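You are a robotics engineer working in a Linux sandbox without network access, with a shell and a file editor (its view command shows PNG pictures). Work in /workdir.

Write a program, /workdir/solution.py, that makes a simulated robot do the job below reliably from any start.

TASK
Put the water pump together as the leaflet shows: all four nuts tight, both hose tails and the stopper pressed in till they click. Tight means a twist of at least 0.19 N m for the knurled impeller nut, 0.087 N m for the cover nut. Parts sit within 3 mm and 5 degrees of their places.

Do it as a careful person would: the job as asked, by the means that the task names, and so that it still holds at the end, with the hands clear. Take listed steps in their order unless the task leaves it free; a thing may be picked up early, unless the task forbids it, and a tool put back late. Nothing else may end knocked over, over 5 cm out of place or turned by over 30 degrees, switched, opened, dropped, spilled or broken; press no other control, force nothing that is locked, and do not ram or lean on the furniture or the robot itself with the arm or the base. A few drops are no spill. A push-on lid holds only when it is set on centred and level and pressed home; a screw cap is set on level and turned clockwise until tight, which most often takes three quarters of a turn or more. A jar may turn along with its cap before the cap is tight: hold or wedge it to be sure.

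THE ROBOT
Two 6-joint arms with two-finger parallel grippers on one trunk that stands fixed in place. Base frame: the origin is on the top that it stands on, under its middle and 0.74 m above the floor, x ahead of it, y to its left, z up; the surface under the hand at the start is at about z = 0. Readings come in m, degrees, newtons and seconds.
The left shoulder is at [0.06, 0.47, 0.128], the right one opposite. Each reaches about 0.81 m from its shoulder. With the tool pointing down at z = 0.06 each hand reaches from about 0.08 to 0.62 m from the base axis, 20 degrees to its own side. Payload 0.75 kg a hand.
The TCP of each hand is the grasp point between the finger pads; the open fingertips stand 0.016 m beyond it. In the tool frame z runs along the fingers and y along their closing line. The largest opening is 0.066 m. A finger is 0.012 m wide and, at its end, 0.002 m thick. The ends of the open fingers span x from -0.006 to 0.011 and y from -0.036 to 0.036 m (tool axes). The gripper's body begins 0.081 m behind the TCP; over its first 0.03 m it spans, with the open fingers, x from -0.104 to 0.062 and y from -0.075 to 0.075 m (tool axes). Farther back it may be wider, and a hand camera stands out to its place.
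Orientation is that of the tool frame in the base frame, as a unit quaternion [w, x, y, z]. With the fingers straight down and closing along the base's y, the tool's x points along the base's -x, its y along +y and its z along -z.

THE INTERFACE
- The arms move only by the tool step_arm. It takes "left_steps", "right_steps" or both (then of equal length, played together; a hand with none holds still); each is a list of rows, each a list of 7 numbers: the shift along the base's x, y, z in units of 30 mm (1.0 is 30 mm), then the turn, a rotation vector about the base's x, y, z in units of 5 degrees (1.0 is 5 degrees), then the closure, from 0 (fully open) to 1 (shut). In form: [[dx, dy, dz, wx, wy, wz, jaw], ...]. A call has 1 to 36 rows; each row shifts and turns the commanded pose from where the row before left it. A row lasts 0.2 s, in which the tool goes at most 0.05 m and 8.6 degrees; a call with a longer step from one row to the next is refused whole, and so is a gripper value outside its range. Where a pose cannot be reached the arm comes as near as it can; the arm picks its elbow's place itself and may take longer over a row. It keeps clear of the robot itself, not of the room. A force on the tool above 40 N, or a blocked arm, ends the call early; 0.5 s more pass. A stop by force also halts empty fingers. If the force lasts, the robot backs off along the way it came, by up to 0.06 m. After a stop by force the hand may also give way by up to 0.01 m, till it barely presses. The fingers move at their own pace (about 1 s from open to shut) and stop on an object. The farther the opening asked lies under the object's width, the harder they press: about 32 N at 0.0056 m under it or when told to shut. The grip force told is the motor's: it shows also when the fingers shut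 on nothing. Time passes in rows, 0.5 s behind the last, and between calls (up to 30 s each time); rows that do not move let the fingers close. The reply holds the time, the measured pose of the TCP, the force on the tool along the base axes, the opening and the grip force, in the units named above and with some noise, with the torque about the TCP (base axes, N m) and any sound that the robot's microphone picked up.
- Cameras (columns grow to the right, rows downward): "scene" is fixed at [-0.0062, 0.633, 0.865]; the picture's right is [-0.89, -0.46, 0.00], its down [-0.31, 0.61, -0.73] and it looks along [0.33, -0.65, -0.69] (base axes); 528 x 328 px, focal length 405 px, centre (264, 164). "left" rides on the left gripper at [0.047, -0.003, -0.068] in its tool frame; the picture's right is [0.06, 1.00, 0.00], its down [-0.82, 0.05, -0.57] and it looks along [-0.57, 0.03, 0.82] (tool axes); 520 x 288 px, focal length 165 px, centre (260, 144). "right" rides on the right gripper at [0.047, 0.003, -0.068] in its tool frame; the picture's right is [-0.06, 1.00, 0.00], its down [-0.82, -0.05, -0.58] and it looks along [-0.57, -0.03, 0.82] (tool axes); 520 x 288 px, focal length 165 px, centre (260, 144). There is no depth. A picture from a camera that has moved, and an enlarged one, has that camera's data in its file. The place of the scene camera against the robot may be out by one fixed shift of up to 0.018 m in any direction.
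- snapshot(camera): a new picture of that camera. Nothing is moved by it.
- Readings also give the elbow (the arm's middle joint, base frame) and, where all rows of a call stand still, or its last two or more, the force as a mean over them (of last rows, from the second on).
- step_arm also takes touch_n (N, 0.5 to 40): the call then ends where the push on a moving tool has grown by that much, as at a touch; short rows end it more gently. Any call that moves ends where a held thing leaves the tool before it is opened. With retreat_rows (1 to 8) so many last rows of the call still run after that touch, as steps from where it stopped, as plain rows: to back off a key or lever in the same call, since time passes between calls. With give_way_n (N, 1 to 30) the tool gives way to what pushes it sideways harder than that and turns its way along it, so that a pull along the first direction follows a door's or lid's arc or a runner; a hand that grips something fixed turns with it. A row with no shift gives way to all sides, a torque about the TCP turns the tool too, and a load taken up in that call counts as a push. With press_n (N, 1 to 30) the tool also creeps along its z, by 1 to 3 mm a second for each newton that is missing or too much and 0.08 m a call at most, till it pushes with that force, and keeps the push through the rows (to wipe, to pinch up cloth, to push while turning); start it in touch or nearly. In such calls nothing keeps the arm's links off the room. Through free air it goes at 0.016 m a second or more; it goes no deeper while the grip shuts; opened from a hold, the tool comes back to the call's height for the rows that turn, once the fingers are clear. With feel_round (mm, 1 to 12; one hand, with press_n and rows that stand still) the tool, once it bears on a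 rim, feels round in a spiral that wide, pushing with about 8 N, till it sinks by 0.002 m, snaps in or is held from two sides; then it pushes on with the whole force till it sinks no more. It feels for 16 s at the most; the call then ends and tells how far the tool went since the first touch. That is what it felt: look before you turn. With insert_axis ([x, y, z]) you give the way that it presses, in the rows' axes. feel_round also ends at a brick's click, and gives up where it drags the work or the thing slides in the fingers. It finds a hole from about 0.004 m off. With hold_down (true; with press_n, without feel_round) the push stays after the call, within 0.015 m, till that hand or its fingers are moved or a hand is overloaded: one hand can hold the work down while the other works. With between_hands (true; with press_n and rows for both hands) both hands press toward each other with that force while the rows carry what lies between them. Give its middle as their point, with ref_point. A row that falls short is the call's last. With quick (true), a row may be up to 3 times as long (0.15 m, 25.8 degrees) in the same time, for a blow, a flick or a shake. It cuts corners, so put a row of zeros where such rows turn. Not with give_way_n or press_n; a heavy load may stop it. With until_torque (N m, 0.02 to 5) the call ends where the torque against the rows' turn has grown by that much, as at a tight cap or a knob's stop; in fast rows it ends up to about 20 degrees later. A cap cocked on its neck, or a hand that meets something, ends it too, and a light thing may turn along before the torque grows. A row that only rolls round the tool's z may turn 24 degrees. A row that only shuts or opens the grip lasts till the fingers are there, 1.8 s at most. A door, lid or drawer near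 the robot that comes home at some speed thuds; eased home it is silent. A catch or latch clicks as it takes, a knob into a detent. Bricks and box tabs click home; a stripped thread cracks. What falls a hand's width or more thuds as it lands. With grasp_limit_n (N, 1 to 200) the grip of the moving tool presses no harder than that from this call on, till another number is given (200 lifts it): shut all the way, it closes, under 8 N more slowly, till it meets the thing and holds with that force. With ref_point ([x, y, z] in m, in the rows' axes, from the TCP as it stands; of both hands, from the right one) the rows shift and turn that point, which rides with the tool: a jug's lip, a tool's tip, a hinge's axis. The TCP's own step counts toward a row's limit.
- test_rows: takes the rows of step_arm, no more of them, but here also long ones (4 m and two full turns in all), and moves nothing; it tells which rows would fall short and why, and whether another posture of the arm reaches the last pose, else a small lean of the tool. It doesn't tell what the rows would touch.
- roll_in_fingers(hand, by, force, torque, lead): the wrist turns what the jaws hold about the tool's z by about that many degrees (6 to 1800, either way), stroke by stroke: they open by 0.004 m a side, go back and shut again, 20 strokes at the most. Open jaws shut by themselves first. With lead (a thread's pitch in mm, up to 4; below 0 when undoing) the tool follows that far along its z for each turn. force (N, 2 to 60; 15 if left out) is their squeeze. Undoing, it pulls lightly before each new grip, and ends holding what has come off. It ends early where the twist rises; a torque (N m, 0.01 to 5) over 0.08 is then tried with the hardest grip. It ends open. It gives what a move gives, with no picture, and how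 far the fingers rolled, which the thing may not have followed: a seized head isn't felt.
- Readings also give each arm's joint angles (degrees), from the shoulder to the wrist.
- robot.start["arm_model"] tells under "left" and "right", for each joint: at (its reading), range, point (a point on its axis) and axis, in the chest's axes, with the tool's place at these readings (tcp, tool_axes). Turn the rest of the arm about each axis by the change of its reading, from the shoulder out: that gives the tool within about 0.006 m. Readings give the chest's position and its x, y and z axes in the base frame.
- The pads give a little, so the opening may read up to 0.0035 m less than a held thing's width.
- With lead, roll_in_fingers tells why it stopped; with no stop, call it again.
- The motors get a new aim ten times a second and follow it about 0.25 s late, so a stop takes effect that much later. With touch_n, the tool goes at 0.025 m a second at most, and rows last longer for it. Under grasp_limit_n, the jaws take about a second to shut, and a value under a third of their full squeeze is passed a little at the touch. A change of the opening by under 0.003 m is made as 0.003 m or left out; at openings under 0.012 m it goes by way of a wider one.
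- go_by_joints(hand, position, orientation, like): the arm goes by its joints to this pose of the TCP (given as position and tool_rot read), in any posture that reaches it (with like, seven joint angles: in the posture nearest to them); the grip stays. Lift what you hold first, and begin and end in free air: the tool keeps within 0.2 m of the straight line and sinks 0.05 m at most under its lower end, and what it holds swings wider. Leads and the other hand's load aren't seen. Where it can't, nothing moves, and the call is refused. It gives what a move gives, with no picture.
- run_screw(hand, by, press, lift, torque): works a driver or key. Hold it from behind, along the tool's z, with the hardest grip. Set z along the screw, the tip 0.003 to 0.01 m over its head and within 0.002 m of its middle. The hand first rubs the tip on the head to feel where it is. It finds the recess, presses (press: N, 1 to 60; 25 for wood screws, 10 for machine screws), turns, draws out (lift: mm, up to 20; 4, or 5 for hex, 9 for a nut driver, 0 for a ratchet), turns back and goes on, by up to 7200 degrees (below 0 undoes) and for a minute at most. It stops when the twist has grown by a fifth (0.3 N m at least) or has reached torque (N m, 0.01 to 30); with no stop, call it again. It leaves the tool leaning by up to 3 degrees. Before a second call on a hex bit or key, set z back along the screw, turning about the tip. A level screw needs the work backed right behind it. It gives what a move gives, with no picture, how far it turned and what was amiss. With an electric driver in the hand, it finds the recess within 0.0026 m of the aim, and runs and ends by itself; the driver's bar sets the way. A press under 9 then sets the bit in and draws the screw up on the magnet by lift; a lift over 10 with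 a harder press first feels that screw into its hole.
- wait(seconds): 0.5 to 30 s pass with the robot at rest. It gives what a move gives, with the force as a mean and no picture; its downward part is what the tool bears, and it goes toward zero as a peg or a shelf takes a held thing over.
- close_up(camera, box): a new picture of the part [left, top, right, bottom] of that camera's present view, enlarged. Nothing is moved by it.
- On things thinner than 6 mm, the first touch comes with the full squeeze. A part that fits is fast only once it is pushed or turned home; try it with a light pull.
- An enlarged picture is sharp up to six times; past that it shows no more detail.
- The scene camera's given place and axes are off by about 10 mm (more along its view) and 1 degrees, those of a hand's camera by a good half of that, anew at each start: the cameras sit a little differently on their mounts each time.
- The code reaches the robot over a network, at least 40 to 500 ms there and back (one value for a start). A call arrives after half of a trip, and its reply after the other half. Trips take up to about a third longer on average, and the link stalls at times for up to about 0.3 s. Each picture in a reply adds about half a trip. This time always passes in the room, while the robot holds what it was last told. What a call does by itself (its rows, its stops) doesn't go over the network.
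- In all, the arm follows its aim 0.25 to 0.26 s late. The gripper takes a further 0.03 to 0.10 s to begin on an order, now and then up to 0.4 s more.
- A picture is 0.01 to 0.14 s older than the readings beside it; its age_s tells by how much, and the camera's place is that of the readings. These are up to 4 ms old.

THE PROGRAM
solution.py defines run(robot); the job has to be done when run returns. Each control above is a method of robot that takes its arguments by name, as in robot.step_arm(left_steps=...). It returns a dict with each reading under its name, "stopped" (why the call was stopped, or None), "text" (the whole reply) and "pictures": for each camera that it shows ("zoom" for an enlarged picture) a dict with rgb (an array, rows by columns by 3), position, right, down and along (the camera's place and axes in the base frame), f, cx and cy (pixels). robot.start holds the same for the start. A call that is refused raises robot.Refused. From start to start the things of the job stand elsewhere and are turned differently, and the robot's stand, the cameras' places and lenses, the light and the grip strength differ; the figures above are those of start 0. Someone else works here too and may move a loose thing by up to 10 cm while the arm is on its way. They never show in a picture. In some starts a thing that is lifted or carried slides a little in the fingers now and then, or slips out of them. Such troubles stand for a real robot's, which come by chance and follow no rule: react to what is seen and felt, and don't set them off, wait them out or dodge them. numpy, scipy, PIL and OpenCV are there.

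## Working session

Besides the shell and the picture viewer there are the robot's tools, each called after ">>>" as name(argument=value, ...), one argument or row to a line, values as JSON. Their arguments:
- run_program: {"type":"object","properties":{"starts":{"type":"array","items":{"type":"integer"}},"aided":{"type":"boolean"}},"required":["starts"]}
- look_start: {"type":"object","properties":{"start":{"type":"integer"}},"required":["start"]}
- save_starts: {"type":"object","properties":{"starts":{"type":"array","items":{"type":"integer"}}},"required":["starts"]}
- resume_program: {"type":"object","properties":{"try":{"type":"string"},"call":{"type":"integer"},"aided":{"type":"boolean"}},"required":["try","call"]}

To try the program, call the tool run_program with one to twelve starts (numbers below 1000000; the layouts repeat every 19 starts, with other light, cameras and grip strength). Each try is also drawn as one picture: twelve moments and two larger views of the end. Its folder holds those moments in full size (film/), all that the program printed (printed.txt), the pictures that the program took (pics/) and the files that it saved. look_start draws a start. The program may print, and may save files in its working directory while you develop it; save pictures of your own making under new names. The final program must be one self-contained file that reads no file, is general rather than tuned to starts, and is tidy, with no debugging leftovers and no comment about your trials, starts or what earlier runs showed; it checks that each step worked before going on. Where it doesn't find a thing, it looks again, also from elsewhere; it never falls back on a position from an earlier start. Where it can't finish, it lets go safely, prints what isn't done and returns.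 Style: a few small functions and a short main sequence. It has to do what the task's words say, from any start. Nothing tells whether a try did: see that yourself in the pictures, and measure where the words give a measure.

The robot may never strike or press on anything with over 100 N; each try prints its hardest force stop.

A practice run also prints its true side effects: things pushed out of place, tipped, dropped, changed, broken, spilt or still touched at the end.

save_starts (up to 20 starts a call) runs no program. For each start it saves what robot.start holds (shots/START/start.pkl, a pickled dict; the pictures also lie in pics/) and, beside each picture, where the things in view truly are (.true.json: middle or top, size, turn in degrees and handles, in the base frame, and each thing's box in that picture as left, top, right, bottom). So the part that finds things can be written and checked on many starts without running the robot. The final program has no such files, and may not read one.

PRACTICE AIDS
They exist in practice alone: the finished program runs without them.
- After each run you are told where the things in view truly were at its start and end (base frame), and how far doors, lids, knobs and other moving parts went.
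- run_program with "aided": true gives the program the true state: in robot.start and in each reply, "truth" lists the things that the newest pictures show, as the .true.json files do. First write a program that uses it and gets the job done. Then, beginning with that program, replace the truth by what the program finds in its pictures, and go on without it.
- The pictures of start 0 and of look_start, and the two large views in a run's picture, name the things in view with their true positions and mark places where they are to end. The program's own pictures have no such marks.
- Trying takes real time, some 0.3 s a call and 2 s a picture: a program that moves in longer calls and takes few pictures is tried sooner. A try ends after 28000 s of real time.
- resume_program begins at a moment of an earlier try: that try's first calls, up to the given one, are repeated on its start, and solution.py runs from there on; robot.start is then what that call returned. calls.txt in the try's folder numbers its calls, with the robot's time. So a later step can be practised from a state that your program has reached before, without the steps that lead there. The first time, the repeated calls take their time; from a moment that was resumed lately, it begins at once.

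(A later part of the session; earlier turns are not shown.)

```bash
cd /workdir && wc -l src/*.py dev/*.py && cat src/a_geom.py src/b_fit.py
```

```text
   125 src/a_geom.py
   248 src/b_fit.py
   129 src/c_parts.py
   209 src/d_arm.py
    96 src/e_plan.py
   306 src/f_look.py
   237 src/g_handle.py
    31 dev/armfit.py
    10 dev/build.py
    49 dev/collect.py
    89 dev/common.py
    38 dev/dbg.py
    10 dev/e1.py
    11 dev/e2.py
    24 dev/e3.py
    17 dev/e4.py
    18 dev/e5.py
     7 dev/e6.py
    27 dev/evalfind.py
    18 dev/lagfit.py
    10 dev/m1.py
    17 dev/m2.py
    31 dev/m3.py
    18 dev/m4.py
     6 dev/m5.py
     6 dev/m6.py
    18 dev/m7.py
     8 dev/m8.py
    25 dev/m9.py
    17 dev/meas_cover.py
    33 dev/meas_fing.py
    10 dev/meas_motor.py
    25 dev/meas_parts.py
    15 dev/mont.py
    15 dev/off.py
    11 dev/plot.py
    18 dev/repfind.py
    10 dev/showlog.py
    49 dev/tools.py
   114 dev/vis0.py
    79 dev/xlib.py
  2234 total
"""Assembles the water pump as its leaflet shows, with two soft arms and their hand cameras."""
from contextlib import suppress
from functools import cached_property
from itertools import product

import cv2
import numpy as np
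from numpy.lib.stride_tricks import sliding_window_view
from numpy.linalg import inv, norm
from scipy.optimize import least_squares
from scipy.spatial.distance import cdist
from scipy.spatial.transform import Rotation

MM = 1e-3
UP = np.array([0.0, 0.0, 1.0])
RNG = np.random.default_rng(0)


class Failed(Exception):
    """A step did not work."""


# ---------------------------------------------------------------- poses

def pose(at=(0, 0, 0), turn=(0, 0, 0)):
    """4 x 4 pose(s) from a place and a rotation vector in degrees."""
    at, turn = np.broadcast_arrays(np.asarray(at, float), np.asarray(turn, float))
    T = np.zeros(at.shape[:-1] + (4, 4))
    T[..., :3, :3] = Rotation.from_rotvec(turn.reshape(-1, 3), degrees=True).as_matrix().reshape(at.shape + (3,))
    T[..., :3, 3], T[..., 3, 3] = at, 1
    return T


def spin(degrees):
    return pose(turn=np.multiply.outer(degrees, UP))


def rise(height):
    return pose(np.multiply.outer(height, UP))


def carry(T, points):
    return np.asarray(points, float) @ np.swapaxes(T[..., :3, :3], -1, -2) + (T[:3, 3] if T.ndim == 2 else T[:, None, :3, 3])


def gap(A, B):
    """Shift (mm) and turn (degrees) that lead from pose A to pose B, along the base axes."""
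    turn = Rotation.from_matrix(B[..., :3, :3] @ np.swapaxes(A[..., :3, :3], -1, -2)).as_rotvec(degrees=True)
    return np.concatenate([(B - A)[..., :3, 3] / MM, turn], -1)


def nudge(T, step):
    """The inverse of gap: T shifted, and turned about its own origin."""
    step = np.asarray(step, float)
    out = pose(turn=step[..., 3:]) @ T
    out[..., :3, 3] = T[..., :3, 3] + step[..., :3] * MM
    return out


def aligned(T, axis=UP):
    """T turned the shortest way, about its own origin, till its z lies along the axis."""
    normal = np.cross(T[:3, 2], axis)
    return nudge(T, np.r_[0, 0, 0, normal / (norm(normal) + 1e-12) * angle(T[:3, 2], axis)])


def doubt(shift, height, tilt, turn):
    return np.array([shift, shift, height, tilt, tilt, turn], float)


def angle(a, b):
    return np.degrees(np.arctan2(norm(np.cross(a, b), axis=-1), np.sum(a * np.asarray(b), -1)))


def bearing(v):
    return np.degrees(np.arctan2(v[1], v[0]))


def ray(degrees):
    return np.stack([np.cos(np.radians(degrees)), np.sin(np.radians(degrees)), 0 * np.asarray(degrees)], -1)


# ---------------------------------------------------------------- arm kinematics

UPPER_ARM, FOREARM, HAND = 0.3059, 0.3000, 0.1997
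WRIST_TO_TOOL = np.array([[0, 0, 1], [0, 1, 0], [-1, 0, 0.0]])
JOINT_LOW = np.array([-165, -85, 15, -165, 8, -170])
JOINT_HIGH = np.array([165, 78, 160, 165, 122, 170])


def forward(q):
    """Elbow, wrist and tool pose, from the shoulder, for rows of six joint angles."""
    q = np.atleast_2d(q)
    upper = Rotation.from_euler("ZY", q[:, :2], degrees=True)
    fore = Rotation.from_euler("ZY", np.c_[q[:, 0], q[:, 1] + q[:, 2] - 90], degrees=True)
    elbow = upper.apply([0, 0, UPPER_ARM])
    wrist = elbow + fore.apply([FOREARM, 0, 0])
    T = np.tile(np.eye(4), (len(q), 1, 1))
    T[:, :3, :3] = (fore * Rotation.from_euler("XYX", q[:, 3:], degrees=True)).as_matrix() @ WRIST_TO_TOOL
    T[:, :3, 3] = wrist + HAND * T[:, :3, 2]
    return elbow, wrist, T


def backward(T):
    """Joint angles, elbow up, for tool poses seen from the shoulder; out of reach gives a straight elbow."""
    T = T.reshape(-1, 4, 4)
    wrist = T[:, :3, 3] - HAND * T[:, :3, 2]
    d = norm(wrist, axis=1)
    pan = np.arctan2(wrist[:, 1], wrist[:, 0])
    bend = np.arccos(np.clip((d * d - UPPER_ARM ** 2 - FOREARM ** 2) / (2 * UPPER_ARM * FOREARM), -1, 1))
    lift = np.arccos(wrist[:, 2] / d) - np.arctan2(FOREARM * np.sin(bend), UPPER_ARM + FOREARM * np.cos(bend))
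    fore = Rotation.from_euler("ZY", np.c_[pan, lift + bend - np.pi / 2]).as_matrix()
    M = np.swapaxes(fore, 1, 2) @ T[:, :3, :3] @ WRIST_TO_TOOL.T
    return np.degrees(np.c_[pan, lift, bend, np.arctan2(M[:, 1, 0], -M[:, 2, 0]),
                            np.arccos(np.clip(M[:, 0, 0], -1, 1)), np.arctan2(M[:, 0, 1], M[:, 0, 2])])


def joint_room(q):
    """Degrees left to the nearest joint limit."""
    return np.minimum(q - JOINT_LOW, JOINT_HIGH - q).min(-1)


def leaning(heading, lean, roll=0):
    """Tool pointing down, its fingertips swung toward the heading, the camera on the near side if roll is 0."""
    return spin(heading) @ pose(turn=np.multiply.outer(180 - np.asarray(lean), [0, 1, 0])) @ spin(roll)


# ---------------------------------------------------------------- shapes and their fit to pictures

# A tint is (greenness, warmth). A paint tells how well each tint agrees with it; bare metal mirrors the ground.
TINTS = {"board": (0.17, 0.04), "wood": (0.05, 0.27), "grey": (0, 0.04), "blue": (0, -0.28), "red": (-0.28, 0.5),
         "orange": (0.05, 0.62), "brass": (0.25, 0.52), "yellow": (0.48, 0.68)}
BOARD, WOOD, GREY, BLUE, RED = range(5)
PAINTS = {"metal": (0.6, 0.6, 1, 0.2, 0, 0, 0, 0), "black": (0.2, 0.4, 1, 0.1, 0, 0, 0, 0), "white": (0, 0, 1, 0, 0, 0, 0, 0),
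          "blue": (0, 0, 0.3, 1, 0, 0, 0, 0), "red": (0, 0, 0, 0, 1, 0.3, 0, 0), "orange": (0, 0.2, 0, 0, 0.5, 1, 0.6, 0.2),
          "brass": (0.1, 0.4, 0.1, 0, 0, 0.7, 1, 0.8), "yellow": (0, 0, 0, 0, 0, 0.1, 0.7, 1), "any": (0.8,) * 8}

class Shape:
    """A solid made of turned bodies. A body is (x, y, sides, profile); sides is 0 for a round one.

    A profile runs from below outward, up and inward. Each corner reads "radius height paint" (mm; the paint is
    that of the next face), with a "~" behind it where no clear edge shows."""

    def __init__(self, *bodies, lines=()):
        faces, self.paint, self.blocks, edges = [], [], [], [self.line(*line) for line in lines]
        for x, y, sides, text in bodies:
            profile = [entry.split() for entry in text.split(",")]
            corner = np.array([entry[:2] for entry in profile], float)
            out = np.diff(corner, axis=0)[:, ::-1] * [1, -1]
            out /= norm(out, axis=1, keepdims=True)
            for i, (r, z) in enumerate(corner):
                if i < len(out):
                    faces.append([x, y, r, z, *corner[i + 1], sides])
                    self.paint.append(profile[i][2])
                    if corner[i + 1, 1] > z + 1:
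                        widest = max(r, corner[i + 1, 0]) * (1.1 if sides else 1)
                        self.blocks.append(np.array([x, y, corner[:, 0].min() or -99, widest, z, corner[i + 1, 1]]) * MM)
                if r > 0 and profile[i][-1] != "~":
                    edges.append(self.rim(np.array([x, y, z]), r, sides, out[max(i - 1, 0)], out[min(i, len(out) - 1)]))
                if sides and i < len(out) and out[i, 0] > 0.99:
                    half = 180 / sides
                    for a in np.arange(half, 360, 2 * half):
                        foot = [x, y, z] + ray(a) * r / np.cos(np.radians(half))
                        edges.append(self.line(foot, foot + (corner[i + 1, 1] - z) * UP, ray(a - half), ray(a + half)))
        self.faces = np.array(faces, float).reshape(-1, 7) * MM
        self.fixed, sides = np.concatenate(edges, 1), max([body[2] for body in bodies], default=0)
        self.rolls = np.arange(0, 360 / sides, 15) if sides else [0]
        self.middle = (self.fixed[0].min(0) + self.fixed[0].max(0)) / 2
        self.radius = norm(self.fixed[0] - self.middle, axis=1).max()

    @staticmethod
    def line(a, b, left=(1, 0, 0), right=(-1, 0, 0)):
        """Samples of a straight edge: place, direction and the normals of the two faces that meet there."""
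        a, b = np.array(a, float), np.array(b, float)
        places = np.linspace(a, b, int(norm(b - a) / 1.2) + 3)[1:-1] * MM
        return np.array(np.broadcast_arrays(places, (b - a) / norm(b - a), left, right))

    @staticmethod
    def rim(centre, r, sides, before, after):
        count = 24 * int(np.clip(r / 4, 1 + (r > 4), 5))
        around = (np.arange(count) + 0.5) * 360 / count
        facing = np.round(around / 360 * sides) * 360 / sides if sides else around
        places = centre + ray(around) * r / np.cos(np.radians(around - facing))[:, None]
        return np.array([places * MM, ray(facing + 90), *[ray(facing) * n[0] + UP * n[1] for n in (before, after)]])

    def edges(self, eye):
        """Samples of the sharp edges, and of the outlines of round walls as seen from the eye."""
        f = self.faces
        x, y, r0, z0, r1, z1 = f[(f[:, 5] - f[:, 3] > 2.5 * MM) & (f[:, 6] == 0), :6].T[:, :, None, None]
        slope, along = (r1 - r0) / (z1 - z0), np.linspace(0.1, 0.9, 7)
        half = np.arccos(np.clip((r0 + slope * (eye[2] - z0)) / np.hypot(eye[0] - x, eye[1] - y), -1, 1))
        around = np.arctan2(eye[1] - y, eye[0] - x) + half * np.array([[1], [-1]]) + 0 * along
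        c, s, r = np.cos(around), np.sin(around), r0 + along * (r1 - r0)
        rows = [(x + r * c, y + r * s, z0 + along * (z1 - z0)), (slope * c, slope * s, 1), (c, s, -slope), (c, s, -slope)]
        outline = np.array([np.stack(np.broadcast_arrays(*row), -1).reshape(-1, 3) for row in rows])
        return np.concatenate([self.fixed, outline], 1)

    def distance(self, points):
        """A lower bound of each point's distance from the solid; negative inside."""
        x, y, bore, wide, low, high = np.array(self.blocks).T[:, :, None]
        r, z = np.hypot(points[:, 0] - x, points[:, 1] - y), points[:, 2]
        return np.maximum(np.maximum(r - wide, bore - r), np.maximum(low - z, z - high)).min(0)

    def cast(self, origin, way):
        """For each ray, where (in units of its way) it first meets the solid, and on which face."""
        if not len(self.faces):
            return np.full(len(way), np.inf), np.zeros(len(way), int)
        x, y, r0, z0, r1, z1 = self.faces.T[:6, :, None]
        ox, oy, oz = np.broadcast_to(origin, way.shape).T
        ox, oy, (dx, dy, dz), flat = ox - x, oy - y, way.T, z0 == z1
        with np.errstate(all="ignore"):
            slope = np.where(flat, 0, (r1 - r0) / (z1 - z0))
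            r = r0 + slope * (oz - z0)
            a, b = dx * dx + dy * dy - (slope * dz) ** 2, ox * dx + oy * dy - slope * dz * r
            root = np.sqrt(b * b - a * (ox * ox + oy * oy - r * r))
            t = (z0 - oz) / dz
            r = np.hypot(ox + t * dx, oy + t * dy)
            first = np.where(flat & (t > 0) & ((r - r0) * (r - r1) <= 0), t, np.inf)
            for t in ((-b - root) / a, (-b + root) / a):
                z = oz + t * dz
                first = np.where(~flat & (t > 0) & ((z - z0) * (z - z1) <= 0) & (t < first), t, first)
        return first.min(0), first.argmin(0)


class View:
    """A picture with the pose of its camera. Screens are (shape, pose) of things that may hide others."""

    def __init__(self, picture, T, fingers=()):
        self.rgb, self.f, self.T = picture["rgb"], picture["f"], T
        self.centre = np.array([picture["cx"], picture["cy"]]) - 0.5
        self.size = np.array(self.rgb.shape[1::-1])
        self.tone = cv2.GaussianBlur(np.sqrt(self.rgb.astype(np.float32)) * 16, (0, 0), 0.8)
        self.fingers, self.screens = fingers, []

    @cached_property
    def tints(self):
        """For each pixel, the number of the nearest of the TINTS; board and table give the white balance."""
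        r, g, b = np.log(cv2.GaussianBlur(self.rgb, (0, 0), 1).astype(np.float32) + 8).transpose(2, 0, 1)
        hue, known = np.dstack([g - (r + b) / 2, (r - b) / 2]), np.array(list(TINTS.values()), np.float32)
        tints = ((hue[::4, ::4, None] - known) ** 2).sum(3).argmin(2)
        ground = tints <= WOOD
        if ground.mean() > 0.1:
            hue -= np.median((hue[::4, ::4] - known[tints])[ground], 0)
        return ((hue[:, :, None] - known) ** 2).sum(3).argmin(2)

    def grid(self, step):
        return np.stack(np.meshgrid(*[np.arange(0, n, step) + (step - 1) / 2 for n in self.size]), -1)

    def pixels(self, points):
        seen = carry(inv(self.T), points)
        return self.f * seen[..., :2] / np.maximum(seen[..., 2:], 1e-3) + self.centre

    def rays(self, pixels):
        return np.concatenate([(pixels - self.centre) / self.f, np.ones_like(pixels[..., :1])], -1) @ self.T[:3, :3].T

    def on_plane(self, pixels, height):
        way = self.rays(np.asarray(pixels, float))
        return self.T[:3, 3] + way * (height - self.T[2, 3]) / np.minimum(way[..., 2:], -1e-3)

    def shows(self, points):
        """Which points lie in the picture and behind neither a finger nor a screen."""
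        px, eye = self.pixels(points), self.T[:3, 3]
        clear = np.all((px > 3) & (px < self.size - 4), 1)
        for planes in self.fingers:
            start, end = planes[:, :3] @ eye + planes[:, 3], points @ planes[:, :3].T + planes[:, 3]
            t = start / (start - end + 1e-12)
            clear &= np.where(end < start, t, 0).max(1) >= np.where(end >= start, t, 1).min(1).clip(max=1)
        for shape, T in self.screens:
            local = carry(inv(T), points)
            clear &= shape.cast(local, carry(inv(T), eye) - local)[0] > 1
        return clear

    def outline(self, shape, T):
        """Samples of the shape's edges that show at pose T: their places, their pixels and the normals there."""
        eye = carry(inv(T), self.T[:3, 3])
        place, way, left, right = shape.edges(eye)
        sight = (eye - place) / norm(eye - place, axis=1, keepdims=True)
        keep = np.flatnonzero(np.maximum((left * sight).sum(1), (right * sight).sum(1)) > -0.01)
        lifted = (place + (left + right) * 0.15 * MM)[keep]
        keep = keep[(shape.cast(lifted, eye - lifted)[0] > 1) & self.shows(carry(T, lifted))]
        px = self.pixels(carry(T, place[keep]))
        along = self.pixels(carry(T, place[keep] + way[keep] * 1e-4)) - px
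        return place[keep], px, along[:, ::-1] * [-1, 1] / (norm(along, axis=1, keepdims=True) + 1e-12)

    def match(self, shape, T, reach):
        """Looks for the shape's edges near where pose T puts them.

        Gives the model points, the pixels found, the edges' normals in the picture and weights from 0 to 1."""
        place, px, across = self.outline(shape, T)
        if not len(place):
            return place, px, across, np.zeros(0)
        along, steps = across[:, ::-1] * [1, -1], np.arange(-reach - 2.0, reach + 3)
        line = px[:, None] + across[:, None] * steps[:, None]
        profile = sum(cv2.remap(self.tone, (line + side * along[:, None]).astype(np.float32), None, cv2.INTER_LINEAR,
                                borderMode=cv2.BORDER_REPLICATE) for side in (-1.5, 0, 1.5)) / 3
        slope = norm(profile[:, 2:] - profile[:, :-2], axis=2) / 2
        mid = slope[:, 1:-1]
        peak = (mid >= slope[:, :-2]) & (mid >= slope[:, 2:])
        j = (peak * (np.minimum(mid, 12) + 0.1 * mid) * np.exp(-(steps[2:-2] / reach) ** 2)).argmax(1)
        i = np.arange(len(j))
        a, b, c = slope[i, j], slope[i, j + 1], slope[i, j + 2]
        offset = steps[j + 2] + np.clip(0.5 * (a - c) / np.minimum(a - 2 * b + c, -1e-6), -0.5, 0.5)
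        return place, px + across * offset[:, None], across, np.clip((b - 1.5) / 5, 0, 1) * peak[i, j]


def fit(views, shape, T, spread, reaches=(14, 9, 6, 4, 3), prior=None):
    """Moves pose T till the shape's edges lie on those in the pictures; spread (mm, degrees) is its doubt.

    Gives the pose and the share of the visible edges that were found."""
    prior, stiff = T if prior is None else prior, np.diag(np.asarray(spread, float) ** -2)
    for reach in reaches:
        found = [view.match(shape, T, reach) for view in views]
        for _ in range(2):
            H, g, hits = stiff.copy(), stiff @ gap(T, prior), []
            for view, (place, px, across, weight) in zip(views, found):
                world = carry(T, place)
                seen = carry(inv(view.T), world)
                miss = ((px - view.f * seen[:, :2] / seen[:, 2:] - view.centre) * across).sum(1)
                pull = np.c_[across, -(across * seen[:, :2]).sum(1) / seen[:, 2]] * view.f / seen[:, 2:] @ view.T[:3, :3].T
                J = np.c_[pull * MM, np.radians(np.cross(world - T[:3, 3], pull))]
                w = weight / (1 + (3.5 * miss / reach) ** 2) ** 1.5 / (reach / 2) ** 2
                H, g = H + J.T @ (J * w[:, None]), g + J.T @ (w * miss)
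                hits.append(weight * np.exp(-(miss / 1.2) ** 2))
            T = nudge(T, np.linalg.solve(H, g))
    hits = np.concatenate(hits)
    return T, hits.sum() / max(len(hits), 20)


def best_fit(views, shape, T, spread, tries=8, **how):
    """The best of several fits that begin round pose T."""
    starts = [T] + [nudge(T, RNG.normal(size=6) * spread * 0.7) for _ in range(tries - 1)]
    return max((fit(views, shape, start, spread, prior=T, **how) for start in starts), key=lambda f: f[1])



def scan(view, shape, poses, reach):
    """Slides the shape's outline at each pose over the picture, by up to so many pixels.

    Gives the poses, each moved on its level to where it fits best, the best first."""
    size = view.f * shape.radius / norm(carry(poses[0], shape.middle) - view.T[:3, 3])
    scale = min(1, 24 / size)
    small = cv2.resize(view.tone, None, fx=scale, fy=scale, interpolation=cv2.INTER_AREA)
    dx, dy = (cv2.Sobel(small, cv2.CV_32F, *order) / 8 for order in ((1, 0), (0, 1)))
    whole, reach, maps = np.sqrt((dx * dx + dy * dy).sum(2)) + 1e-6, int(reach * scale) + 1, []
    for c, s, _ in ray(np.arange(8) * 22.5):
        part = norm(float(c) * dx + float(s) * dy, axis=2)
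        strength = cv2.dilate(np.clip((whole - 2) / 10, 0, 1) * (part / whole) ** 8, np.ones((2, 2)))
        maps.append(np.pad(cv2.GaussianBlur(strength, (0, 0), 0.7), reach))
    windows, results = sliding_window_view(np.array(maps), (2 * reach + 1,) * 2, (1, 2)), []
    for T in poses:
        _, px, across = view.outline(shape, T)
        step = len(px) // 150 + 1
        x, y = np.clip(np.round((px[::step] + 0.5) * scale), 0, np.array(small.shape[1::-1]) - 1).astype(int).T
        score = windows[np.round(bearing(across[::step].T) / 22.5).astype(int) % 8, y, x].sum(0) / max(len(x), 30)
        middle, shift = carry(T, shape.middle), (np.array(np.unravel_index(score.argmax(), score.shape))[::-1] - reach) / scale
        results.append((score.max(), pose(view.on_plane(view.pixels(middle) + shift, middle[2]) - middle) @ T))
    return [T for _, T in sorted(results, key=lambda result: -result[0])]


def likeness(view, shape, T, blob):
    """How well the colours agree with the shape's paints at pose T, and how much of the blob it covers."""
    px = view.pixels(carry(T, shape.fixed[0]))
    low, high = np.clip([px.min(0), px.max(0)], 0, view.size - 1)
    grid = np.stack(np.meshgrid(*np.linspace(low, high, 40).T), -1).reshape(-1, 2)
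    depth, face = shape.cast(carry(inv(T), view.T[:3, 3]), view.rays(grid) @ T[:3, :3])
    on = np.flatnonzero(depth < np.inf)
    on = on[view.shows(view.T[:3, 3] + view.rays(grid[on]) * depth[on, None])]
    if len(on) < 100:
        return 0, 0
    (x, y), paint = np.round(grid[on]).astype(int).T, np.array(shape.paint)[face[on]]
    agreement = np.array([PAINTS[name] for name in shape.paint])[face[on], view.tints[y, x]]
    light = view.tone[y, x].mean(1) / np.median(view.tone[::8, ::8])
    agreement *= np.where(paint == "black", np.clip(3.6 - 3 * light, 0, 1), np.where(paint == "white", np.clip(4 * light - 3, 0, 1), 1))
    return agreement.mean(), min(1, blob[y, x].sum() * np.prod(high - low) / 39 ** 2 / blob.sum())
```

```bash
cd /workdir && cat src/c_parts.py src/d_arm.py
```

```text
# ---------------------------------------------------------------- the things of the job

STUDS = ray(np.array([0, 120, 240])) * 49
BOARD_TOP, FLANGE_TOP, FULL_OPENING = 0.012, 0.137, 0.066

MOTOR = Shape((0, 0, 0, "0 -12 blue, 58 -12 blue, 58 0 blue, 0 0"),
              (0, 0, 0, "5 0 any ~, 5 34.6 metal, 4 34.6 metal ~, 4 46 metal ~, 3 47 metal, 0 47"),
              *[(x, y, 0, "3 0 metal ~, 3 29 metal ~, 2 30 metal, 0 30") for x, y, _ in STUDS])
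MOTOR_BODY = Shape((0, 0, 0, "0 -125 any, 56 -125 any, 56 -12 any, 0 -12"))
MOTOR_FOOT = Shape((0, 0, 4, "0 -125 black, 70 -125 black, 70 -113 black, 0 -113"))
RING = Shape((0, 0, 0, "5.35 0 black, 15 0 black, 15 4.8 black, 13.15 4.8 white, 13.15 9 white, 5.35 9 any, 5.35 0 ~"))
SEAL = Shape((0, 0, 0, "5.3 0 black, 12 0 black, 12 4.5 any, 11 5 any ~, 11 10.8 any ~, 12 10.8 metal, 12 14 metal,"
                       "5.3 14 black, 5.3 0 ~"))
IMPELLER = Shape((0, 0, 0, "5.3 0 brass, 28.5 0 brass, 28.5 8.5 brass, 10.5 8.5 brass, 10.5 14 brass, 5.3 14 any, 5.3 0 ~"))
KNURLED = Shape((0, 0, 0, "4.15 0 metal, 12.8 0 metal, 12.8 11 metal, 4.15 11 any, 4.15 0 ~"))
GASKET = Shape((0, 0, 0, "35.6 0 red, 58 0 red, 58 3 red, 35.6 3 red, 35.6 0 ~"),
               *[(x, y, 0, "3.5 3.01 any ~, 3.4 3.01") for x, y, _ in STUDS])
COVER = Shape((0, 0, 0, "0 0 blue, 58 0 blue, 58 7.4 blue, 34.4 7.4 blue, 34.4 50 blue, 0 50"),
              *[(0, y, 0, "13.5 50 blue, 13.5 67.8 blue, 9.25 67.8 any, 9.25 52 ~") for y in (17.45, -17.45)],
              (24, 0, 0, "7.05 50 blue, 7.05 67.8 blue, 4.1 67.8 any, 4.1 52 ~"),
              *[(x, y, 0, "3.35 7.41 any ~, 3.25 7.41") for x, y, _ in STUDS])
NUT = Shape((0, 0, 6, "0 0 metal, 5.12 0 metal, 5.12 18.3 metal, 0 18.3"), (0, 0, 0, "3.15 -0.01 any, 3.2 -0.01 ~"),
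            (0, 0, 0, "3.2 18.31 any ~, 3.15 18.31"))
STOPPER = Shape((0, 0, 0, "0 0 yellow, 2.85 0 yellow, 4.05 1.5 yellow ~, 4.05 15.9 yellow, 7 15.9 yellow, 7 30 yellow, 0 30"))
STRAINER = Shape((0, 0, 0, "8.8 28 black ~, 8.8 0 metal, 12.5 0 metal, 12.5 28.9 metal, 9 32 metal, 0 32"))
BLACK_TAIL, ORANGE_TAIL = (
    Shape((0, 0, 0, f"0 0 {p}, 7.9 0 {p}, 9.15 1.5 {p} ~, 9.15 16"), (0, 0, 8, f"0 16 {p}, 12.5 16 {p}, 12.5 26.1 {p}, 0 26.1"),
          (0, 0, 0, f"8.5 26.1 {p}, 7.15 34 {p} ~, 8.5 34 {p}, 7.15 42 {p} ~, 8.5 42 {p}, 7 50 {p}, 4.8 50 any, 0 50"))
    for p in ("black", "orange"))


class Thing:
    """A part of the pump. Lengths are in mm, and heights run along its own axis."""
    T = None            # its pose, once that is known
    mounted = False     # whether it is on the pump
    score = 0           # how sure its picture was
    tilts = (0, 90)     # how its axis may stand when it rests
    period = 15         # turned by this angle, it is the same
    two_ended = False   # either end may be up
    reach = 0           # how far from its axis it is gripped
    force = 200         # the hardest grip (N)
    lean = 30           # how far the hand may lean from its axis to put it on
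    bite = 2.5          # sunk this far, it is surely on
    let_go = 0          # the height over its seat at which the fingers open
    top = None          # the height of the face to press on, and the opening for that
    tight_fit = False   # it has to be pressed home
    thread = None       # for a nut: pitch, the grip's height over the seat, its force, and the twist to read (N m)

    def __init__(self, name, shape, base=None, seat=(0, 0, 0), entry=0, width=0, heights=(), **facts):
        """Its seat is a place on its base; at the entry height over that, it first meets its shaft, stud or socket."""
        self.name, self.shape, self.base, self.seat = name, shape, base, pose(np.multiply(seat, MM))
        self.entry, self.width, self.heights = entry, width * MM, heights
        vars(self).update(facts)
        self.spins = spin(np.arange(0, 360, self.period))

    @property
    def middle(self):
        return carry(self.T, self.shape.middle)

    @property
    def opening(self):
        return min(self.width + 0.012, FULL_OPENING)

    @property
    def place(self):
        return self.base.T @ self.seat

    def symmetries(self):
        flip = rise(2 * self.shape.middle[2]) @ pose(turn=[180, 0, 0])
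        return np.concatenate([self.spins, self.spins @ flip]) if self.two_ended else self.spins

    def grips(self, leans):
        """Poses of the hand in the part's frame, and a cost for each: a deep, upright grip is best."""
        turns, flips = (range(0, self.period, 15), (0, 180)) if self.reach else (range(0, self.period, 180), [0])
        turn, lean, height, depth, flip = np.array(list(product(turns, leans, self.heights, (4, 2, 0), flips)), float).T
        place = pose(np.c_[0 * turn, 0 * turn + self.reach, height] * MM)
        cost = np.abs(lean) / 40 + (4 - depth) / 2 + np.abs(height - self.heights[0]) / 3
        return spin(turn) @ place @ leaning(0, lean, flip) @ rise(depth * MM), cost


def pump_parts(motor):
    """The parts in the leaflet's order."""
    cover = Thing("cover", COVER, motor, (0, 0, 3), 27, 62, [60], tilts=[0], period=360, top=(67.8, 10))
    black, orange = (Thing(f"{colour} hose tail", shape, cover, (0, y, 51.8), 16, 26, [21], tilts=(90, 0), lean=65, let_go=5,
                           top=(26.1, 19.5), tight_fit=True)
                     for colour, shape, y in (("black", BLACK_TAIL, 17.45), ("orange", ORANGE_TAIL, -17.45)))
    return [Thing("ceramic ring", RING, motor, (0, 0, 0), 47, 30, [5.5, 7], top=(9, 14)),
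            Thing("shaft seal", SEAL, motor, (0, 0, 9), 38, 24, [7, 9], top=(14, 14), tight_fit=True),
            Thing("impeller", IMPELLER, motor, (0, 0, 23), 24, 57, [5.5, 7], tilts=[0], top=(14, 13)),
            Thing("impeller nut", KNURLED, motor, (0, 0, 37), 10, 26, [6, 8], two_ended=True, bite=0.7, let_go=8,
                  thread=(1.25, 5, 16, 0.33)),
            Thing("gasket", GASKET, motor, (0, 0, 0), 30, 22.4, [2.5], tilts=[0], period=120, reach=46.8, force=15, let_go=25.5),
            cover,
            *[Thing(f"cover nut {i + 1}", NUT, cover, stud + 7.4 * UP, 19.6, 11.5, [11, 13], tilts=(90, 0), two_ended=True,
                    lean=65, let_go=6, thread=(1, 16, 200, 0.2)) for i, stud in enumerate(STUDS)],
            Thing("stopper", STOPPER, cover, (24, 0, 51.9), 15.9, 14, [23, 25], tilts=(90, 180), lean=65, let_go=5,
                  top=(30, 6), tight_fit=True),
            black, orange,
            Thing("strainer", STRAINER, black, (0, 0, 26.1), 24, 25, [21, 17], lean=65, top=(32, 8))]


def finger_edges(width):
    """The edges of both fingers that their own camera sees against the table."""
    lines = []
    for side in (-1, 1):
        y = width / MM / 2
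        lines += [[(4.9 + 0.207 * d, side * (y + 1.75 + 0.438 * d), -d) for d in (1, 22)],
                  [(-4.9 - 0.355 * d, side * (y - 0.07 + 0.1 * d), -d) for d in (1, 22)],
                  [(x, side * y, 0) for x in (-4.2, 4.2)]]
    return Shape(lines=lines)


def finger_planes(width):
    """Each finger, a little enlarged, as the planes that bound it (inside is negative)."""
    return [np.array([[0, 0, 1, -0.8 * MM], [1, 0, 0.21, -5.7 * MM], [-1, 0, 0.36, -5.7 * MM],
                      [0, -side, -0.1, width / 2 - 0.8 * MM], [0, side, 0.45, -width / 2 - 2.6 * MM]])
            for side in (-1, 1)]


def hand_points(width):
    """Points on the hand, each with the room (last column) that it needs round it."""
    fingers = [(x * (4.9 + (0.207 if x > 0 else 0.355) * d), side * (width / MM / 2 + y), -d, d / 12)
               for d in (0, 5, 10, 16, 23, 31, 40, 55, 75) for x in (-1, 0, 1) for side in (-1, 1)
               for y in (0.1 * d, 1.75 + 0.44 * d)]
    body = product((-38, 0, 30), (-75, -38, 0, 38, 75), (-97, -130), [10])
    bracket = product((-68, -97), (-25, 25), (-106, -150), [10])
    camera = product([60], (-22, 22), (-79, -105), [10])
    return np.array([*fingers, *body, *bracket, *camera, (0, 0, -180, 45)]) * MM

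# ---------------------------------------------------------------- one arm

USUAL_SAG = np.array([0, -1.7, -0.5, 0, 0, 0])
USUAL_FRICTION = np.array([0.08, 1.15, 0.4, 0.1, 0.15, 0.1])
TIP = np.array([2.5, 0, 16, 0, 0, 0])


class Arm:
    """One arm. The hand's frame lies between the fingertips; the trim makes up for what the motors misread."""

    def __init__(self, robot, side):
        self.robot, self.side, start = robot, side, robot.start
        self.shoulder = np.add(start["chest position"], start["arm_model"][side]["point"][1])
        self.read(start)
        picture = start["pictures"][side]
        self.mount = inv(self.tool) @ self.camera_pose(picture)
        self.focal, self.frame = picture["f"], np.array(picture["rgb"].shape[1::-1])
        self.lens = inv(nudge(np.eye(4), TIP)) @ self.mount
        self.trim, self.sag, self.friction = np.zeros(14), USUAL_SAG, USUAL_FRICTION
        self.command, self.aim, self.bias, self.way = self.q, self.q, np.zeros(6), np.zeros(6)
        self.jaw, self.adrift = 0.0, True
        self.held, self.hold, self.sightings = None, None, []

    def read(self, reply):
        self.reply, self.width = reply, reply[self.side + "_width"]
        w, x, y, z = reply[self.side + "_tool_rot"]
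        self.tool = pose(reply[self.side + "_position"], Rotation.from_quat([x, y, z, w]).as_rotvec(degrees=True))
        self.q = backward(pose(-self.shoulder) @ self.tool)[0]

    @staticmethod
    def camera_pose(picture):
        axes = np.c_[picture["right"], picture["down"], picture["along"]]
        return pose(picture["position"], Rotation.from_matrix(axes).as_rotvec(degrees=True))

    def frames(self, trim):
        return pose(self.shoulder + trim[11:] * MM), nudge(np.eye(4), TIP + trim[5:11]), np.r_[trim[:5], 0]

    def hands(self, q, trim=None):
        """True poses of the hand at rows of joint readings."""
        base, tip, offset = self.frames(self.trim if trim is None else trim)
        return base @ forward(q + offset)[2] @ tip

    def joints(self, T):
        """Joint readings at which the hand truly has these poses."""
        base, tip, offset = self.frames(self.trim)
        return backward(inv(base) @ T @ inv(tip)) - offset

    @property
    def hand(self):
        return self.hands(self.q)[0]

    def rows(self, commands):
        """Joint commands as rows, split where a row would be too long."""
        rows = []
        for q in commands:
            step = gap(*forward([self.command, q])[2])
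            only_roll = np.abs(q - self.command)[:5].max() < 1e-6
            count = int(max(norm(step[:3]) / 42, norm(step[3:]) / (22 if only_roll else 7.8))) + 1
            T, self.command = forward(np.linspace(self.command, q, count + 1))[2], q
            rows += [[*row, self.jaw] for row in (gap(T[:-1], T[1:]) / [30, 30, 30, 5, 5, 5]).tolist()]
        return rows

    def jaw_row(self, width):
        self.jaw = float(np.clip(1 - width / FULL_OPENING, 0, 1))
        return [[0.0] * 6 + [self.jaw]]

    def play(self, rows, **options):
        for i in range(0, len(rows), 36):
            self.read(self.robot.step_arm(**{self.side + "_steps": rows[i:i + 36]}, **options))
            if self.reply["stopped"]:
                self.aim, self.bias, self.way, self.adrift = self.q, np.zeros(6), np.zeros(6), True
                self.command = self.lead(self.q)
                raise Failed(f"the {self.side} arm was stopped: {self.reply['stopped']}")

    def anchor(self):
        """Rows only tell steps; this sets the commanded pose itself, so that it is known. Needs free air."""
        T = pose(self.shoulder) @ forward(self.command)[2][0]
        x, y, z, w = Rotation.from_matrix(T[:3, :3]).as_quat().tolist()
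        with suppress(self.robot.Refused):
            self.read(self.robot.go_by_joints(hand=self.side, position=T[:3, 3].tolist(), orientation=[w, x, y, z],
                                              like=list(self.reply[self.side + "_joint angles"])))
            self.adrift = False

    @staticmethod
    def load(q):
        """How the joints' sag and friction scale: the shoulder's grow as the arm stretches."""
        elbow, wrist, T = forward(q)
        lever = np.hypot(*(0.4 * elbow + 0.6 * wrist + 0.6 * T[:, :3, 3])[0, :2])
        return np.array([[1, lever, 1, 1, 1, 1], [1, lever + 0.3, 1, 1, 1, 1]])

    def lead(self, q):
        """The command that brings the joints to q against gravity, and against friction the way they move."""
        return q + self.bias + (self.load(q) * [self.sag, self.way * self.friction]).sum(0)

    def drive(self, path, learn=False, settle=False):
        """Leads the joints along the path. In free air, learns their sag and friction from the error left.

        Settling takes the push against friction off again, so that the joints then hold still."""
        commands, turned, run = [], self.aim, np.zeros(6)
        for q in path:
            moved = np.abs(q - turned) > 0.08
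            way = np.where(moved, np.sign(q - turned), self.way)
            run = run * (way == self.way) + moved * np.abs(q - turned)
            self.way, turned = way, np.where(moved, q, turned)
            commands.append(self.lead(q))
        self.aim = path[-1]
        if settle:
            self.way = np.zeros(6)
            commands += [commands[-1]] * 2 + [self.lead(self.aim)] * 2
        self.play(self.rows(commands))
        if learn:
            step = 0.15 * np.clip(self.aim + self.bias - self.q, -1, 1) * (run > 1) * [0, 1, 1, 0, 0, 0] / self.load(self.q)
            self.sag, self.friction = self.sag + step[0], self.friction + 0.5 * self.way * step[1]

    def line(self, start, end, pace):
        """The joint path that takes the hand straight from one pose to another by at most so many mm a row."""
        step = gap(start, end)
        count = int(max(norm(step[:3]), 3 * norm(step[3:])) / pace) + 1
        path = self.joints(np.array([nudge(start, step * (i + 1) / count) for i in range(count)]))
        if joint_room(path).min() < -3 or np.abs(np.diff([*self.joints(start), *path], axis=0)).max() > 40:
            raise Failed(f"the {self.side} arm does not reach")
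        return list(path)

    def glide(self, T, pace=4, learn=False):
        """Moves the hand straight to pose T; gives what is left of the way."""
        self.drive(self.line(self.hands(self.aim)[0], T, pace), learn)
        return gap(self.hand, T)

    def rates(self, point):
        """How a point that rides with the hand moves for a degree of each joint."""
        at, *moved = self.hands(self.q + np.r_[[np.zeros(6)], np.eye(6) * 0.1]) @ point
        return gap(at, np.array(moved)) * 10

    def arrive(self, T, point=np.eye(4), within=1.0, depth=1.0):
        """Glides to pose T, till a point that rides with the hand is in its place. Gives the miss that is left.

        The joints stick and slip in small moves, so a miss is mended by a new run-up. The shoulder and the pan may
        not move at all; half of their error is left to the other joints."""
        back, weight = gap(T, self.hands(self.aim)[0])[:3], np.array([1, 1, 1, 0.05, 0.05, 0.5])
        back = pose(back / norm(back) * 0.012) @ T
        self.drive(self.line(self.hands(self.aim)[0], T, 3), settle=True)
        for tries in range(24):
            miss, rates = gap(self.hand @ point, T @ point), self.rates(point)
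            aside = norm((miss - rates[1] * miss[2] / rates[1, 2])[:2])
            if aside < within + 0.025 * tries and abs(miss[2]) < depth + 0.08 * tries:
                break
            outer = np.linalg.lstsq((rates[2:] * weight).T, miss * weight)[0]
            self.bias = np.clip(self.bias + (self.aim - self.q + np.r_[0, 0, outer]) / min(2.5 + tries, 6), -1.5, 1.5)
            self.drive(self.line(T, back, 6) + self.line(back, T, 3), settle=True)
        return gap(self.hand @ point, T @ point)

    def sink(self, depth):
        """Lowers the hand by so many mm with the shoulder alone, so that no other joint slips."""
        step = np.eye(6)[1] * depth / -self.rates(np.eye(4))[1, 2]
        self.drive(self.aim + np.outer([0.25, 0.5, 0.75, 1], step))

    def relax(self):
        """Commands the joints to where they are, so that the hand does not push."""
        self.aim, self.bias, self.way = self.q, np.zeros(6), np.zeros(6)
        self.play(self.rows([self.lead(self.q)]))

    def roll_rows(self, degrees):
        """Rows that turn the last joint alone."""
        self.aim = self.aim + np.eye(6)[5] * degrees
        return self.rows([self.command + np.eye(6)[5] * degrees] * 2)

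    def open(self, width):
        self.play(self.jaw_row(width))

    def shut(self, force):
        self.play(self.jaw_row(0) * 2, grasp_limit_n=force)

    @property
    def force(self):
        return np.array(self.reply[self.side + "_force"])

    @property
    def twist(self):
        return -np.dot(self.reply[self.side + "_torque"], self.tool[:3, 2])

    def view(self, point, radius):
        """An enlarged picture of the ball round a point of the room."""
        seen = carry(inv(self.hand @ self.lens), point)
        size, depth = self.frame, max(seen[2], 0.02)
        half = size / size[1] * np.clip(self.focal * radius * norm(seen) / depth ** 2, 24, size[1] / 2)
        centre = np.clip(self.focal * seen[:2] / depth + size / 2, half, size - half)
        box = np.clip(np.round([*centre - half, *centre + half]), 0, [*size, *size]).astype(int).tolist()
        picture = self.robot.close_up(camera=self.side, box=box)["pictures"]["zoom"]
        self.q = backward(pose(-self.shoulder) @ self.camera_pose(picture) @ inv(self.mount))[0]
        view = View(picture, self.hand @ self.lens, [planes @ inv(self.hand) for planes in finger_planes(self.width)])
        view.q = self.q
        return view

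    def learn_lens(self):
        """Finds how the camera sits against the fingers, from pictures of them at two openings."""
        views, shapes = [], []
        for width in (0.03, FULL_OPENING):
            self.play(self.jaw_row(width) * 3)
            view = self.view(self.hand[:3, 3], 0.033)
            view.T, view.fingers = self.lens, []
            views.append(view)
            shapes.append(finger_edges(self.width))
        spread = np.array([6, 6, 6, 0.5, 0.5, 0.5])
        T, share = best_fit(views[:1], shapes[0], np.eye(4), spread, tries=40, reaches=(24, 16, 10, 6, 4, 3))
        T, share = fit(views[1:], shapes[1], T, spread, prior=np.eye(4), reaches=(8, 5, 4, 3))
        if share < 0.6:
            raise Failed(f"the {self.side} camera does not show its fingers")
        self.lens = inv(T) @ self.lens
```

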